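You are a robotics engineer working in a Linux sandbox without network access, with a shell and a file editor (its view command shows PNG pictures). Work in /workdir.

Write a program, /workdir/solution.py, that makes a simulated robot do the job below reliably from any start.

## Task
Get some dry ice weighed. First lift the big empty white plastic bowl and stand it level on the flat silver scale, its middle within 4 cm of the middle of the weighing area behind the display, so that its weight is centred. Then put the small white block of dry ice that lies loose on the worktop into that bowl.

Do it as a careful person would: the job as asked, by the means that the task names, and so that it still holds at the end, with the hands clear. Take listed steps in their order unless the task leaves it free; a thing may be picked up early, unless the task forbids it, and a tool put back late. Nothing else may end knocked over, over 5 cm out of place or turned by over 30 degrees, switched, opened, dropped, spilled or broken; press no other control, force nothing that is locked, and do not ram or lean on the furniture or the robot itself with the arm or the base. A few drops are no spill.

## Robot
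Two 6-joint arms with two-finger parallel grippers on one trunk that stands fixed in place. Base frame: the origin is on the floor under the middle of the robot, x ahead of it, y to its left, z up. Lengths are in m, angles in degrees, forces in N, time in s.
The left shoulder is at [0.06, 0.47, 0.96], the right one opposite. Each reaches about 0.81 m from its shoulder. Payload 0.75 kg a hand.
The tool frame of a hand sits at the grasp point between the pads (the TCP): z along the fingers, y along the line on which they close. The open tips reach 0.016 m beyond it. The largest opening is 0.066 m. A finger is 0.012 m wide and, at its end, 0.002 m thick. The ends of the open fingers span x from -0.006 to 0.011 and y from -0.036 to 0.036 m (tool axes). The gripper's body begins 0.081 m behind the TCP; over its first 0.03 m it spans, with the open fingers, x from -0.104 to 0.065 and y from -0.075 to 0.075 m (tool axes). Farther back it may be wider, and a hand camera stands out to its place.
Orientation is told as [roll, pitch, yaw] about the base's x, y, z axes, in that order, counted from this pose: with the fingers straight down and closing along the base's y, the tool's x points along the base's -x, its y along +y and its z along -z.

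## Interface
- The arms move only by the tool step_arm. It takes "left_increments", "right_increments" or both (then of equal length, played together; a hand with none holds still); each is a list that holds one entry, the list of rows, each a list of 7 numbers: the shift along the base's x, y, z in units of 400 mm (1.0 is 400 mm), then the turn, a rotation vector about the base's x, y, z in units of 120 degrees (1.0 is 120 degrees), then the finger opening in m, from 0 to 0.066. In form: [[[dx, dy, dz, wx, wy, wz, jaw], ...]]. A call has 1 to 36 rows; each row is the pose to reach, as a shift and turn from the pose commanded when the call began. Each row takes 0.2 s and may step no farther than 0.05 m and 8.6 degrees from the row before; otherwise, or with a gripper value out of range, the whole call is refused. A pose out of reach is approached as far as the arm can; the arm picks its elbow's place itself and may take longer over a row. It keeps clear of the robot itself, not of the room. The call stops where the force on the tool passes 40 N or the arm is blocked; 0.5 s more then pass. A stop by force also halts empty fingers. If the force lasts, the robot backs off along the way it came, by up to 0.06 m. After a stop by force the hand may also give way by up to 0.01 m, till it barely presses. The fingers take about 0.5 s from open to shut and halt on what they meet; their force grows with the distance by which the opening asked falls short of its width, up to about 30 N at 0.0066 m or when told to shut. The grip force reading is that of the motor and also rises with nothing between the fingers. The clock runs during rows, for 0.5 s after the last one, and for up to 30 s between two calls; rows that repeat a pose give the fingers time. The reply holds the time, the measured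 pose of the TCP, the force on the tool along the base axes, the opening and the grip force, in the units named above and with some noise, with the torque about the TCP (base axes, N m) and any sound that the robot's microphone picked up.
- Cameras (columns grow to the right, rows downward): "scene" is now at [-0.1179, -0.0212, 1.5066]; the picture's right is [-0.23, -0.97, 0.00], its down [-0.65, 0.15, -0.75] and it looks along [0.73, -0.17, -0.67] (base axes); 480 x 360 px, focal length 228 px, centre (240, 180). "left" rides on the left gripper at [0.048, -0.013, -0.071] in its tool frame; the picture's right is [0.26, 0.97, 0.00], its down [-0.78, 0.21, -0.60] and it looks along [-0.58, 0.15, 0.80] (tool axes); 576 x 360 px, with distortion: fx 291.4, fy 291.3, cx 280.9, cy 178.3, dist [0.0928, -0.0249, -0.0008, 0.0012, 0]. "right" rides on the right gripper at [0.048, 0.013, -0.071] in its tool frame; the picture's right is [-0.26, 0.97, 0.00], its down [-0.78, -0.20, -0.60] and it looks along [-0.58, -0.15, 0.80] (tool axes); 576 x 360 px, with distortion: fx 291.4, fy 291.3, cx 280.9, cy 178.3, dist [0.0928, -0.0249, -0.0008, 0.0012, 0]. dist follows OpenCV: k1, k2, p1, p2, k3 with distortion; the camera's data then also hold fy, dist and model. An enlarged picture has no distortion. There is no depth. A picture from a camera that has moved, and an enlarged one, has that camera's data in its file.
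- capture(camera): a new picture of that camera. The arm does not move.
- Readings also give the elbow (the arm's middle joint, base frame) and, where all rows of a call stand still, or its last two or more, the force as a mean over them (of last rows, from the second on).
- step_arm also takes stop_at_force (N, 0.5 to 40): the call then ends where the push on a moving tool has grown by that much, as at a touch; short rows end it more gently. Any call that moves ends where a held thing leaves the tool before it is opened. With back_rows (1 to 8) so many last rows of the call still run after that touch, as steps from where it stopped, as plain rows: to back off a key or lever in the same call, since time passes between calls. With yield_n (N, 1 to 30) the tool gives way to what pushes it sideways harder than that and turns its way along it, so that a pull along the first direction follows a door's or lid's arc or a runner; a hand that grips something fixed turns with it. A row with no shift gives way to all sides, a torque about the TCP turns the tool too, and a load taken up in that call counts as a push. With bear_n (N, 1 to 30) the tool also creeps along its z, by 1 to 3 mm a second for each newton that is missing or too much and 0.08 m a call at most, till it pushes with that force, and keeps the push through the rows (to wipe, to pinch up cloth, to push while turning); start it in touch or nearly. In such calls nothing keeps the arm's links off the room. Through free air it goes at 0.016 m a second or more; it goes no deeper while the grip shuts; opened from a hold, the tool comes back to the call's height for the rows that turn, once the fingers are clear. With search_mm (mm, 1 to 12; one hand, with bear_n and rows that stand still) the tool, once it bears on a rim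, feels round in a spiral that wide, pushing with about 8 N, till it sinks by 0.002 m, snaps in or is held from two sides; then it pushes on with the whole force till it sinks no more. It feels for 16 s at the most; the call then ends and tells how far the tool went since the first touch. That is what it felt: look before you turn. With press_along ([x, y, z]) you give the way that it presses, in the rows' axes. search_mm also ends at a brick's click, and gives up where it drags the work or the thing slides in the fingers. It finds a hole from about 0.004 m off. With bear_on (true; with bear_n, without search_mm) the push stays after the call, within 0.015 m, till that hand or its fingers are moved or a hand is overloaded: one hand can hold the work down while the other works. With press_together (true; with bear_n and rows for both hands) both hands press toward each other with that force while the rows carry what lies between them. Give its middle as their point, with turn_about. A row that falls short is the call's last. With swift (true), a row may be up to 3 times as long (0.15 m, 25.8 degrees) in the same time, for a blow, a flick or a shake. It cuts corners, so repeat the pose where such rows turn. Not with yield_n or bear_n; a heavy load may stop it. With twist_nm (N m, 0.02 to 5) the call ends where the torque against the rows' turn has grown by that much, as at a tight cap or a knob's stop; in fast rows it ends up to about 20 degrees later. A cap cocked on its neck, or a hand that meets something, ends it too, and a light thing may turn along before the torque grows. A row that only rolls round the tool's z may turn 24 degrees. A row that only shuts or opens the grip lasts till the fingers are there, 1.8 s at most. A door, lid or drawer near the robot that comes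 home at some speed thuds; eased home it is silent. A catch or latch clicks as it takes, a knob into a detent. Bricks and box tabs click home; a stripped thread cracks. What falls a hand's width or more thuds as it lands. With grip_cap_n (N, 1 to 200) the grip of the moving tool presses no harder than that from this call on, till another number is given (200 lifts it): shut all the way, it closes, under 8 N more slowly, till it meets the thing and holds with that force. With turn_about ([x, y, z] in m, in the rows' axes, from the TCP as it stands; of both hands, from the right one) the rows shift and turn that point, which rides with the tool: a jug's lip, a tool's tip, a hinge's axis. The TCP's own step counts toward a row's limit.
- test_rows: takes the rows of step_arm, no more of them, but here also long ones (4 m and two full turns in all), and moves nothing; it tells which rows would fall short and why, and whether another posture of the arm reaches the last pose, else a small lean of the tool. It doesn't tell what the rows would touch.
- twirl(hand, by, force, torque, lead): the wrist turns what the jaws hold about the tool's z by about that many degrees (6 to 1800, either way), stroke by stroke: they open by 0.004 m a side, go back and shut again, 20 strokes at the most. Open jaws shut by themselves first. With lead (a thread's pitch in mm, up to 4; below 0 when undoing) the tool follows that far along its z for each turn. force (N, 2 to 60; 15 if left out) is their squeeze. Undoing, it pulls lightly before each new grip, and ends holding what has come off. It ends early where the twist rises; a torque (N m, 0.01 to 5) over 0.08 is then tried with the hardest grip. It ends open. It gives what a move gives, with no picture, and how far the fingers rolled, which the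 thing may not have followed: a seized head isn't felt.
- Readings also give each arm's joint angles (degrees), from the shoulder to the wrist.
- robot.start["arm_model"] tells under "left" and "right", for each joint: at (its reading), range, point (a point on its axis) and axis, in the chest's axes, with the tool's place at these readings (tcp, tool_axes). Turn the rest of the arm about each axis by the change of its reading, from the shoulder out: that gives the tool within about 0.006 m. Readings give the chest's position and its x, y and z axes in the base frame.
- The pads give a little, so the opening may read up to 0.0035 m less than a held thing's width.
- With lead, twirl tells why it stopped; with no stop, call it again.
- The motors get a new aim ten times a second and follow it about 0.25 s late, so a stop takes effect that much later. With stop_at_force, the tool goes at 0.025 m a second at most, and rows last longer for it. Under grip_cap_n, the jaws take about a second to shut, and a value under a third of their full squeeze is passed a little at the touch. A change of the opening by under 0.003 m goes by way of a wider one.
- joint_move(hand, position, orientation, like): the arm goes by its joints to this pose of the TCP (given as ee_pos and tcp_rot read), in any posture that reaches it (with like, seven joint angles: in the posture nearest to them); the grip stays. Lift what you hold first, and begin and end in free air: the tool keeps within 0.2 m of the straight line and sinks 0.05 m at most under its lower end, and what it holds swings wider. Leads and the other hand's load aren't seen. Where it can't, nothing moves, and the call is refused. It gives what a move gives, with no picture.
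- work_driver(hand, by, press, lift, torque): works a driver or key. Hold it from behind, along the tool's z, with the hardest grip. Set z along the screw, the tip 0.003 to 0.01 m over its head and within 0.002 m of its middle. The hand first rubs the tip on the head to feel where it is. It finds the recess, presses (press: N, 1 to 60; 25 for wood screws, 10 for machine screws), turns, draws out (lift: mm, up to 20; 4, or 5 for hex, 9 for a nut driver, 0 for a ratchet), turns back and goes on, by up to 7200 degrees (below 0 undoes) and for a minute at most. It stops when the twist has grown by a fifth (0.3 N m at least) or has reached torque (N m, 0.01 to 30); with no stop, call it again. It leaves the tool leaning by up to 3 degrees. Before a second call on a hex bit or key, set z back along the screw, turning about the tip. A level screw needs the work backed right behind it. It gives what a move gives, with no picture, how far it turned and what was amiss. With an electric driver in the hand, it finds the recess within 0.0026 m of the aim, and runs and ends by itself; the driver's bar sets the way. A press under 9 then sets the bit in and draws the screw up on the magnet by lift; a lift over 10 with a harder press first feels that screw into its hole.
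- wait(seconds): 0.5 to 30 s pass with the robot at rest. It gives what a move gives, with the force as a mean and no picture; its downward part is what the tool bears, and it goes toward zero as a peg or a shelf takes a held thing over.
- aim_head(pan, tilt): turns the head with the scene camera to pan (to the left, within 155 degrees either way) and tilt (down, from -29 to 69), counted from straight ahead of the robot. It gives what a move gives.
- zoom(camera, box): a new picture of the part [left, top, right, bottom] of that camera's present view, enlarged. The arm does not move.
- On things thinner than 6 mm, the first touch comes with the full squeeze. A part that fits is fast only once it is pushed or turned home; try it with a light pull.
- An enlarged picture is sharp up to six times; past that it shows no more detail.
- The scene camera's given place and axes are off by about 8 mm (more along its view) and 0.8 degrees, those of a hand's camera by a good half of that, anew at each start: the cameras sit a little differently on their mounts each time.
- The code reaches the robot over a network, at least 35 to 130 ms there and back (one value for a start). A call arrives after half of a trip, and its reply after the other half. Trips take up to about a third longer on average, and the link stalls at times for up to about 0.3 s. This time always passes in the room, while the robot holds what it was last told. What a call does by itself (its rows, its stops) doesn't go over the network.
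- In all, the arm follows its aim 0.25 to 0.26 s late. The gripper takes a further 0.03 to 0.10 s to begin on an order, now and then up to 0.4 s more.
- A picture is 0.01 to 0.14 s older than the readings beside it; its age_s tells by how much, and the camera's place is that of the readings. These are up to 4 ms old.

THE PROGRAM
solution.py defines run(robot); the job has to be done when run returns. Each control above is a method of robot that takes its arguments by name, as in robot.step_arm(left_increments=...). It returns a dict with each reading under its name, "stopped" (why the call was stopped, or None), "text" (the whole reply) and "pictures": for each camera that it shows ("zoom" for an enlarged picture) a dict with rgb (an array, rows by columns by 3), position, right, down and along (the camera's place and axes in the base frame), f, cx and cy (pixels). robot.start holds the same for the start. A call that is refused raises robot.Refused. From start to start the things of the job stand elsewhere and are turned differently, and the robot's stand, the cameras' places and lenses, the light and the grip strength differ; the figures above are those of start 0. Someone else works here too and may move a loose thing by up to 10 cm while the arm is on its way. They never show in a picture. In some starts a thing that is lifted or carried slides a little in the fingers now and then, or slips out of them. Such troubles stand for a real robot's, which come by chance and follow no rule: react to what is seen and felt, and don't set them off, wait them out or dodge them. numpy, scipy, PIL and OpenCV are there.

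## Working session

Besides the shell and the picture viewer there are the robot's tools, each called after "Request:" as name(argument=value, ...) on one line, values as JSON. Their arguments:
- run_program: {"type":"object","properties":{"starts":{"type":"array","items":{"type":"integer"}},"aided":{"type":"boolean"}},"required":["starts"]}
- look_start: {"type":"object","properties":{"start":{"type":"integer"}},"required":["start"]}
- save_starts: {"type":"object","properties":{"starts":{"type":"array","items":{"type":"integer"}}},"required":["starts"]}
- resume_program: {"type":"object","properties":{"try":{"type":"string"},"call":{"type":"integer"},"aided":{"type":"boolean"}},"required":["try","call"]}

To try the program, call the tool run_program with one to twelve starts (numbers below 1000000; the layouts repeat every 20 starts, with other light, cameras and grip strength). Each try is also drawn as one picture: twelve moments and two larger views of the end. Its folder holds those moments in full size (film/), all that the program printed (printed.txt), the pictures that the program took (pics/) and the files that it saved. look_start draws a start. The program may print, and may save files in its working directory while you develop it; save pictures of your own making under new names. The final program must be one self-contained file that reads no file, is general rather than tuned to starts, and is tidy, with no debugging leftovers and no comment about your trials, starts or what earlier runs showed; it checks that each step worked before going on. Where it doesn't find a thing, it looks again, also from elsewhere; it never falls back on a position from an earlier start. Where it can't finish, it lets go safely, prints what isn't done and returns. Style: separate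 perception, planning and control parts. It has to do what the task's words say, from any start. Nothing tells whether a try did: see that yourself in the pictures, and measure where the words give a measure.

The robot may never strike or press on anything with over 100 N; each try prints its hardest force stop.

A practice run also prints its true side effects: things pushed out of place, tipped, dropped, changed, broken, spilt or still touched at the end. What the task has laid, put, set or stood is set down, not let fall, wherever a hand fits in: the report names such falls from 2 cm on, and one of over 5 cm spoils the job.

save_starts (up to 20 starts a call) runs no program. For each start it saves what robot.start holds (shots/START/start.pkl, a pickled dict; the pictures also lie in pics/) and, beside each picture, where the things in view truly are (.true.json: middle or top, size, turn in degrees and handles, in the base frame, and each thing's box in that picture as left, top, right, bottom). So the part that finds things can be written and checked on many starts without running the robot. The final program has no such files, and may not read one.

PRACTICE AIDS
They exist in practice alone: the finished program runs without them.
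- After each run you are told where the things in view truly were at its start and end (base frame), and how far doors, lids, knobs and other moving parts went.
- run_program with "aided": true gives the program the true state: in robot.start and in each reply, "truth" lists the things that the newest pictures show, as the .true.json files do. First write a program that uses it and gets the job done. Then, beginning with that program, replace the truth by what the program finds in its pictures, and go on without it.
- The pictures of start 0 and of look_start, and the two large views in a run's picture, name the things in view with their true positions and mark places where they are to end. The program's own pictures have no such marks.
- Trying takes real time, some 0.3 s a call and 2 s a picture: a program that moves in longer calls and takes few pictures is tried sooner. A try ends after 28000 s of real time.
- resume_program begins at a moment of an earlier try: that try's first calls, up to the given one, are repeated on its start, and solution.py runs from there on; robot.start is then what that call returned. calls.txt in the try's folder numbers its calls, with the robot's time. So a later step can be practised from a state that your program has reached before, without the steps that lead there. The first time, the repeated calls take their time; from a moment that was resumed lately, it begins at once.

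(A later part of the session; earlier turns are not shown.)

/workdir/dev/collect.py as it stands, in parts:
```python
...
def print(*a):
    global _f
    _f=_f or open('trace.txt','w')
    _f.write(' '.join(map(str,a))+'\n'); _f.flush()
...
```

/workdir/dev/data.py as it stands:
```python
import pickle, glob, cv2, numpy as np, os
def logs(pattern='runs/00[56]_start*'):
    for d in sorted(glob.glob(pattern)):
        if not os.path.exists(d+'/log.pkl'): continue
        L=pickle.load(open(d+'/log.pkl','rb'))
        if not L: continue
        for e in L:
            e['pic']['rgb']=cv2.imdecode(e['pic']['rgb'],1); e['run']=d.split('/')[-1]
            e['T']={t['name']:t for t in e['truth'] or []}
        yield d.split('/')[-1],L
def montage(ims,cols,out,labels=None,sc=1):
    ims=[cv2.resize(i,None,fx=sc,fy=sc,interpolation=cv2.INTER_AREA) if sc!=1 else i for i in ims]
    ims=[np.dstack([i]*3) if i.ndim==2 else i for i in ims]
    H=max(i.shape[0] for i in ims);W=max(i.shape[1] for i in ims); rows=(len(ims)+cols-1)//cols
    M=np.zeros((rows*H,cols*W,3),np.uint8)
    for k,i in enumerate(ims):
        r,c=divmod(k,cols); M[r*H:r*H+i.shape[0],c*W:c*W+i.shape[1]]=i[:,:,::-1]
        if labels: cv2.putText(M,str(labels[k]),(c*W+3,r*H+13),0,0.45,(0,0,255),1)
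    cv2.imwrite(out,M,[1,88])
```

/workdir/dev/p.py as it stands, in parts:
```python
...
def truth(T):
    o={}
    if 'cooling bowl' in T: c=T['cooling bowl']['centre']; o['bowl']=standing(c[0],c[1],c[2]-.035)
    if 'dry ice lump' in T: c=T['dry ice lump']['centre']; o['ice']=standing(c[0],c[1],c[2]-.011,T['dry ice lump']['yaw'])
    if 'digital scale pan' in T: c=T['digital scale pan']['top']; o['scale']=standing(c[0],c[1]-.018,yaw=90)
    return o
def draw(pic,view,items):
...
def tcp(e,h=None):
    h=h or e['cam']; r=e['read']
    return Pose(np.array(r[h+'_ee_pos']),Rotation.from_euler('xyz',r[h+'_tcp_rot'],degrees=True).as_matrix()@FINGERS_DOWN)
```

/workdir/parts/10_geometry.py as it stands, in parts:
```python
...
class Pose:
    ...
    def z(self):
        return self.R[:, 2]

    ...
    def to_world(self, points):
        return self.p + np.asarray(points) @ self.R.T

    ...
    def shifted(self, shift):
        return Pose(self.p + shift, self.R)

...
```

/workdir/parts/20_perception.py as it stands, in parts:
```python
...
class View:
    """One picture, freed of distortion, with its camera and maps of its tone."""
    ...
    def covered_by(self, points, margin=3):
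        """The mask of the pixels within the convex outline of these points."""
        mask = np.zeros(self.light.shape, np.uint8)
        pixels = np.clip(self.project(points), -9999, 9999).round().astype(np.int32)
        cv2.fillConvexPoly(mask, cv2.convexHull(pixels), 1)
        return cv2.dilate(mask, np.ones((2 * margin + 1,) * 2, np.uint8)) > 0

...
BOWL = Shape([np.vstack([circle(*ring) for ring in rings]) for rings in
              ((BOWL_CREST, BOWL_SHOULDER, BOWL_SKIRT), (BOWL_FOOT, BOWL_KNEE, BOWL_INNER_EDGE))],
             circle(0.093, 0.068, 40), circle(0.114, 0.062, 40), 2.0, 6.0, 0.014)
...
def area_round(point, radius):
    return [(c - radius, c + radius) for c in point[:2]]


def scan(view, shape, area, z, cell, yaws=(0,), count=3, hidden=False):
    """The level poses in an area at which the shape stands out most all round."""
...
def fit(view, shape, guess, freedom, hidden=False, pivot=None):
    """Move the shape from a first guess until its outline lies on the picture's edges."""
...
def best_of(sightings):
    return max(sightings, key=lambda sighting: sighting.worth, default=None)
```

View /workdir/view/a.jpg

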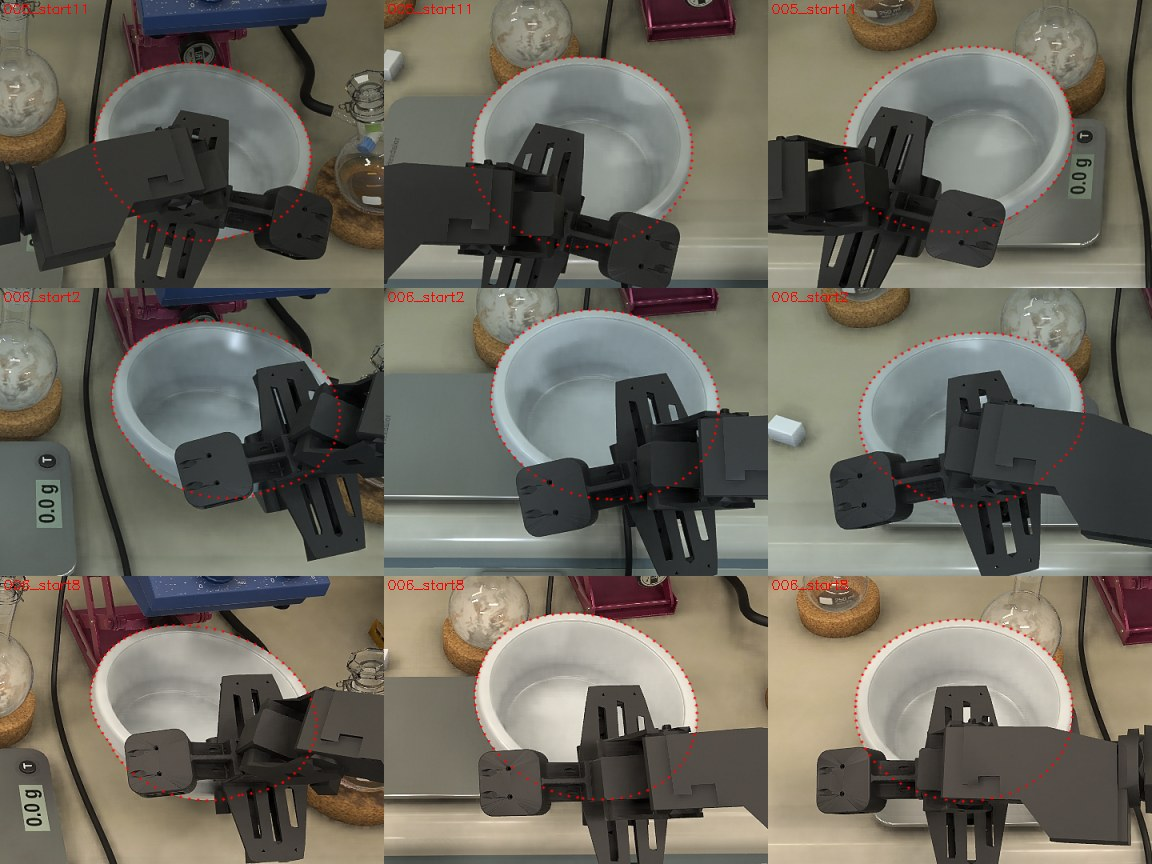

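View /workdir/view/b.jpg

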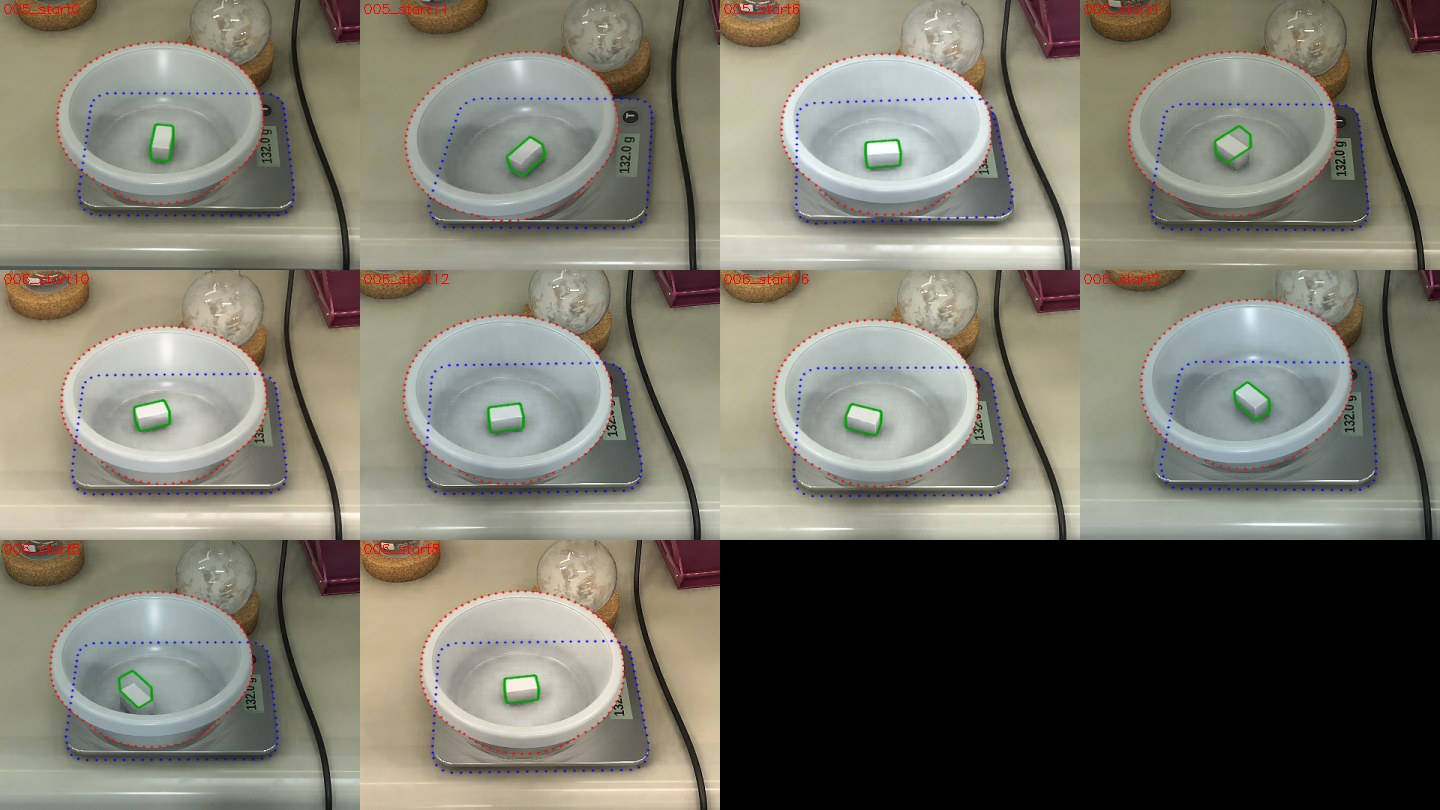

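```bash
cd /workdir; for r in 006_start1 006_start5 006_start8 006_start2; do echo $r; grep -E "^(lower|open|ice_down|ice_open|release)" runs/$r/trace.txt | cut -c1-210 | grep -v "^ice_open.*0.06[56]"; done
```

```text
006_start1
lower r 28.9 [0.3095, 0.0101, 0.9711] [-31.6, -0.2, 105.5] Fz 6.1 w 0.01 31.1 B ([0.387, 0.038, 0.975], 9) I ([0.544, 0.219, 0.911], 0)   []
lower r 30.8 [0.3103, 0.0086, 0.9566] [-32.0, 0.0, 105.7] Fz -3.5 w 0.0094 29.4 B ([0.388, 0.036, 0.971], 14) I ([0.544, 0.219, 0.911], 0) stopped in row 6 (right hand): the force on the tool changed by as much
open r 32.6 [0.3103, 0.0084, 0.9567] [-32.0, 0.0, 105.6] Fz 0.6 w 0.0518 0.0 B ([0.394, 0.037, 0.955], 1) I ([0.544, 0.219, 0.911], 0)   []
open r 34.7 [0.2707, -0.002, 1.026] [-30.6, 2.2, 104.9] Fz -8.9 w 0.0518 0.1 B ([0.394, 0.037, 0.955], 1) I ([0.544, 0.219, 0.911], 0)   []
release [0.3981514  0.03312876 0.94822822] 8.399999999999997 (np.float64(0.050157574934698745), np.float64(1.4528271721252073), 77.5683902202737, np.float64(-9.968220365585909)) 0.019939857290848493
ice_down l 56.5 [0.3974, 0.0362, 0.9635] [-1.0, -8.3, -42.6] Fz 6.2 w 0.0343 32.2 B ([0.394, 0.037, 0.955], 1) I ([0.398, 0.04, 0.95], 20)   []
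ice_down l 58.3 [0.3965, 0.0364, 0.9505] [-0.6, -7.7, -42.6] Fz -4.7 w 0.0343 31.9 B ([0.394, 0.037, 0.955], 1) I ([0.396, 0.041, 0.937], 20) stopped in row 6 (left hand): the force on the tool changed by as mu
ice_open l 60.6 [0.3966, 0.0366, 0.9505] [-0.5, -7.7, -42.7] Fz -1.1 w 0.0507 0.0 B ([0.394, 0.037, 0.955], 1) I ([0.397, 0.04, 0.934], 1)   []
ice_open l 62.4 [0.399, 0.0325, 1.0556] [-0.3, -11.3, -43.2] Fz -13.9 w 0.0507 0.0 B ([0.394, 0.037, 0.955], 1) I ([0.397, 0.04, 0.934], 1)   []
006_start5
lower r 29.2 [0.3595, 0.008, 0.9725] [-31.3, -0.2, 105.3] Fz 5.4 w 0.0111 23.8 B ([0.438, 0.03, 0.972], 6) I ([0.585, 0.273, 0.911], 0)   []
lower r 30.8 [0.3603, 0.0083, 0.9625] [-31.3, 0.1, 105.4] Fz -4.2 w 0.011 24.2 B ([0.439, 0.03, 0.963], 6) I ([0.585, 0.273, 0.911], 0) stopped in row 5 (right hand): the force on the tool changed by as much as
open r 32.2 [0.3605, 0.0083, 0.9641] [-31.2, 0.3, 105.5] Fz -4.3 w 0.0515 0.1 B ([0.442, 0.031, 0.955], 1) I ([0.585, 0.273, 0.911], 0)   []
open r 34.2 [0.3212, 0.0002, 1.0312] [-30.0, 2.1, 105.2] Fz -8.9 w 0.0515 0.0 B ([0.442, 0.031, 0.955], 1) I ([0.585, 0.273, 0.911], 0)   []
release [0.42623583 0.0485267  0.94741035] 6.299999999999991 (np.float64(0.03775576409325743), np.float64(-0.573489144214435), 82.3414688415849, np.float64(5.2318151644583235)) 0.013629419299857455
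ice_down l 55.2 [0.4251, 0.0498, 0.957] [0.0, -5.8, -53.9] Fz -0.3 w 0.0345 23.5 B ([0.442, 0.031, 0.955], 1) I ([0.423, 0.047, 0.947], 15)   []
ice_down l 56.3 [0.4251, 0.0494, 0.9554] [0.0, -5.7, -53.9] Fz -1.0 w 0.0345 24.0 B ([0.442, 0.031, 0.955], 1) I ([0.423, 0.047, 0.946], 15) stopped in row 2 (left hand): the force on the tool changed by as muc
ice_open l 57.7 [0.4236, 0.0504, 0.958] [-0.2, -5.3, -53.9] Fz -6.1 w 0.0506 0.0 B ([0.442, 0.031, 0.955], 1) I ([0.424, 0.048, 0.935], 1)   []
ice_open l 59.6 [0.4284, 0.0452, 1.0342] [0.2, -10.1, -54.1] Fz -7.5 w 0.0506 0.0 B ([0.442, 0.031, 0.955], 1) I ([0.424, 0.048, 0.935], 1)   []
006_start8
lower r 25.7 [0.2569, -0.0195, 0.9704] [-31.9, 0.1, 90.4] Fz 4.8 w 0.012 21.5 B ([0.344, -0.019, 0.975], 7) I ([0.474, 0.05, 0.911], 0)   []
lower r 27.3 [0.2575, -0.0202, 0.9584] [-32.2, 0.4, 90.6] Fz -4.0 w 0.012 21.5 B ([0.345, -0.021, 0.965], 8) I ([0.474, 0.05, 0.911], 0) stopped in row 5 (right hand): the force on the tool changed by as much a
open r 29.1 [0.2574, -0.0205, 0.9584] [-32.2, 0.4, 90.6] Fz 0.2 w 0.0519 0.0 B ([0.349, -0.021, 0.955], 1) I ([0.474, 0.05, 0.911], 0)   []
open r 31.1 [0.216, -0.0173, 1.0266] [-32.0, 2.4, 90.2] Fz -7.9 w 0.0519 0.0 B ([0.349, -0.021, 0.955], 1) I ([0.474, 0.05, 0.911], 0)   []
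release [ 0.35172413 -0.02873332  0.95540494] 10.736582281374037 (np.float64(0.03170899939355576), np.float64(-1.9226658458700407), 80.16383465087567, np.float64(21.61601750179637)) 0.02271560383968839
ice_down l 51.4 [0.3533, -0.0285, 0.964] [2.4, -10.3, -81.0] Fz 6.3 w 0.0202 22.5 B ([0.349, -0.021, 0.955], 1) I ([0.353, -0.023, 0.952], 23)   []
ice_down l 53.1 [0.3517, -0.0277, 0.9528] [2.0, -9.6, -80.9] Fz -5.1 w 0.02 22.8 B ([0.349, -0.021, 0.955], 1) I ([0.351, -0.022, 0.942], 10) stopped in row 5 (left hand): the force on the tool changed by as mu
ice_open l 55.3 [0.3519, -0.0278, 0.9523] [2.0, -9.7, -80.9] Fz 4.5 w 0.0357 0.1 B ([0.349, -0.021, 0.955], 1) I ([0.352, -0.02, 0.934], 1)   []
ice_open l 57.2 [0.3539, -0.0345, 1.0404] [4.6, -17.2, -81.3] Fz -8.2 w 0.0357 0.1 B ([0.349, -0.021, 0.955], 1) I ([0.352, -0.02, 0.934], 1)   []
006_start2
lower r 26.8 [0.2591, 0.0598, 0.9733] [-31.3, -0.2, 105.5] Fz 5.4 w 0.012 33.2 B ([0.346, 0.078, 0.979], 7) I ([0.389, 0.285, 0.911], 0)   []
lower r 28.5 [0.2595, 0.0579, 0.9579] [-31.4, 0.4, 105.6] Fz -5.6 w 0.0119 33.1 B ([0.346, 0.075, 0.966], 8) I ([0.389, 0.285, 0.911], 0) stopped in row 6 (right hand): the force on the tool changed by as much 
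open r 30.7 [0.2597, 0.058, 0.9581] [-31.4, 0.3, 105.5] Fz -2.3 w 0.0517 0.0 B ([0.353, 0.078, 0.955], 1) I ([0.389, 0.285, 0.911], 0)   []
open r 32.6 [0.2207, 0.0495, 1.0247] [-30.8, 2.3, 105.2] Fz -8.2 w 0.0517 0.0 B ([0.353, 0.078, 0.955], 1) I ([0.389, 0.285, 0.911], 0)   []
release [0.35365606 0.07875471 0.943     ] 0.0 (np.float64(0.08339067939789724), np.float64(0.0), 79.74340407621315, np.float64(-102.11398482052684)) 0.026512468191994886
ice_down l 51.4 [0.3541, 0.0792, 0.9541] [0.7, -0.3, 49.2] Fz 4.6 w 0.0199 33.2 B ([0.353, 0.078, 0.955], 1) I ([0.355, 0.077, 0.944], 1)   []
ice_down l 53.1 [0.3546, 0.0789, 0.9437] [-0.2, -0.3, 49.1] Fz -2.0 w 0.0199 32.9 B ([0.353, 0.078, 0.955], 1) I ([0.356, 0.077, 0.934], 1) stopped in row 6 (left hand): the force on the tool changed by as much
ice_open l 54.5 [0.3541, 0.0789, 0.9438] [-0.1, -0.2, 49.2] Fz -1.2 w 0.0359 0.0 B ([0.353, 0.078, 0.955], 1) I ([0.356, 0.077, 0.934], 1)   []
ice_open l 56.2 [0.3531, 0.079, 1.0464] [0.4, 0.0, 49.0] Fz -12.2 w 0.0359 0.1 B ([0.353, 0.078, 0.955], 1) I ([0.356, 0.077, 0.934], 1)   []
```

```bash
cd /workdir; cat > dev/t9.py <<'EOF'
exec(open('dev/p.py').read())
ims=[];lab=[]
rng=np.random.default_rng(0)
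for run,L in logs():
    E={e['tag']:e for e in L}; out=run[4:]+' '
    t=truth(E['end']['T']) if 'cooling bowl' in E['end']['T'] else truth(E['ice_over']['T'])
    e=E['ice_over']; v=View(e['pic']); hid=v.covered_by(tcp(e).to_world([[x,y,z] for x in(-.025,.025) for y in(-.02,.02) for z in(-.01,.025)]))
    for k in range(3):
        G=scan(v,BOWL,area_round(t['bowl'].p,.04),.919,.005,(0,),2,hid) if k==0 else [t['bowl'].shifted(rng.normal(0,.008,3)*[1,1,0])]
        s=best_of([fit(v,BOWL,g,(.02,.02,.004,3,3,0),hid) for g in G])
        out+=f"| {(s.pose.p-t['bowl'].p)*1000} {s.pose.z[:2]*57.3} {s.seen:.2f} {s.support:.2f}"
        if k==0: ims.append(draw(e['pic'],v,[(BOWL,s.pose,(255,0,0))])); lab.append(run)
    print(out)
montage(ims,4,'view/a.jpg',lab,.6)
EOF
python dev/t9.py
```

```text
start0 | [-10.    2.4  -0.4] [0.2 0.3] 0.13 0.92| [-11.7   3.2   0.8] [0.2 0.3] 0.11 0.91| [-10.6   2.4   0. ] [0.1 0.2] 0.12 0.75
start11 | [ 2.8 15.5  0.7] [ 0.6 -0.7] 0.24 1.00| [ 2.7 15.4  0.9] [ 0.4 -0.7] 0.24 1.00| [ 2.5 14.9  0.8] [ 0.3 -1. ] 0.24 1.00
start6 | [-9.1  0.5  3. ] [0.2 0.1] 0.42 0.98| [-9.1  0.5  3. ] [0.2 0. ] 0.42 0.98| [-9.1  0.4  3. ] [0.2 0. ] 0.42 0.98
start1 | [-0.4 -1.5  3.5] [0.4 0.4] 0.23 0.96| [-1.1 -1.   3.6] [0.2 0.5] 0.21 0.95| [-0.6 -1.3  3.6] [0.4 0.5] 0.22 0.95
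start10 | [ -6.  -22.3   5.3] [1.4 0.4] 0.28 0.96| [ -6.  -22.2   5.4] [1.4 0.4] 0.28 0.96| [ -6.  -22.2   5.4] [1.4 0.4] 0.28 0.96
start12 | [ 5.4 -0.6 -1.3] [ 0.  -0.2] 0.26 0.96| [ 4.5  0.7 -0.9] [-0.4 -0.2] 0.27 0.96| [ 4.8  0.7 -0.9] [-0.1 -0.1] 0.27 0.96
start16 | [ -2.3 -20.7   2. ] [-0.5  0.2] 0.27 1.00| [ -2.4 -19.4   2.1] [-0.6  0.7] 0.27 1.00| [ -2.3 -19.9   2. ] [-0.4  0.6] 0.27 1.00
start2 | [0.5 2.6 3.9] [ 0.5 -0.5] 0.26 0.92| [0.6 2.7 4.1] [ 0.5 -0.4] 0.26 0.92| [0.6 2.7 4.1] [ 0.4 -0.4] 0.26 0.92
start3 | [-14.6  13.5   0.5] [-0.   0.1] 0.20 0.68| [14.1  9.1  0.1] [-0.  0.] 0.20 0.19| [-16.4   3.    5.9] [0.9 0.8] 0.18 0.51
start5 | [-11.5   2.    2.7] [-0.  -0.2] 0.20 0.90| [-11.4   1.4   3.2] [ 0.2 -0.1] 0.20 0.95| [-9.8  0.6  3. ] [0.7 0.4] 0.21 0.95
start8 | [-3.7 -0.8  1. ] [ 0.3 -0.2] 0.24 0.96| [-3.9 -0.4  1.3] [ 0.3 -0.1] 0.24 0.96| [-4.2  0.3  1.4] [0.2 0.1] 0.24 0.96
```

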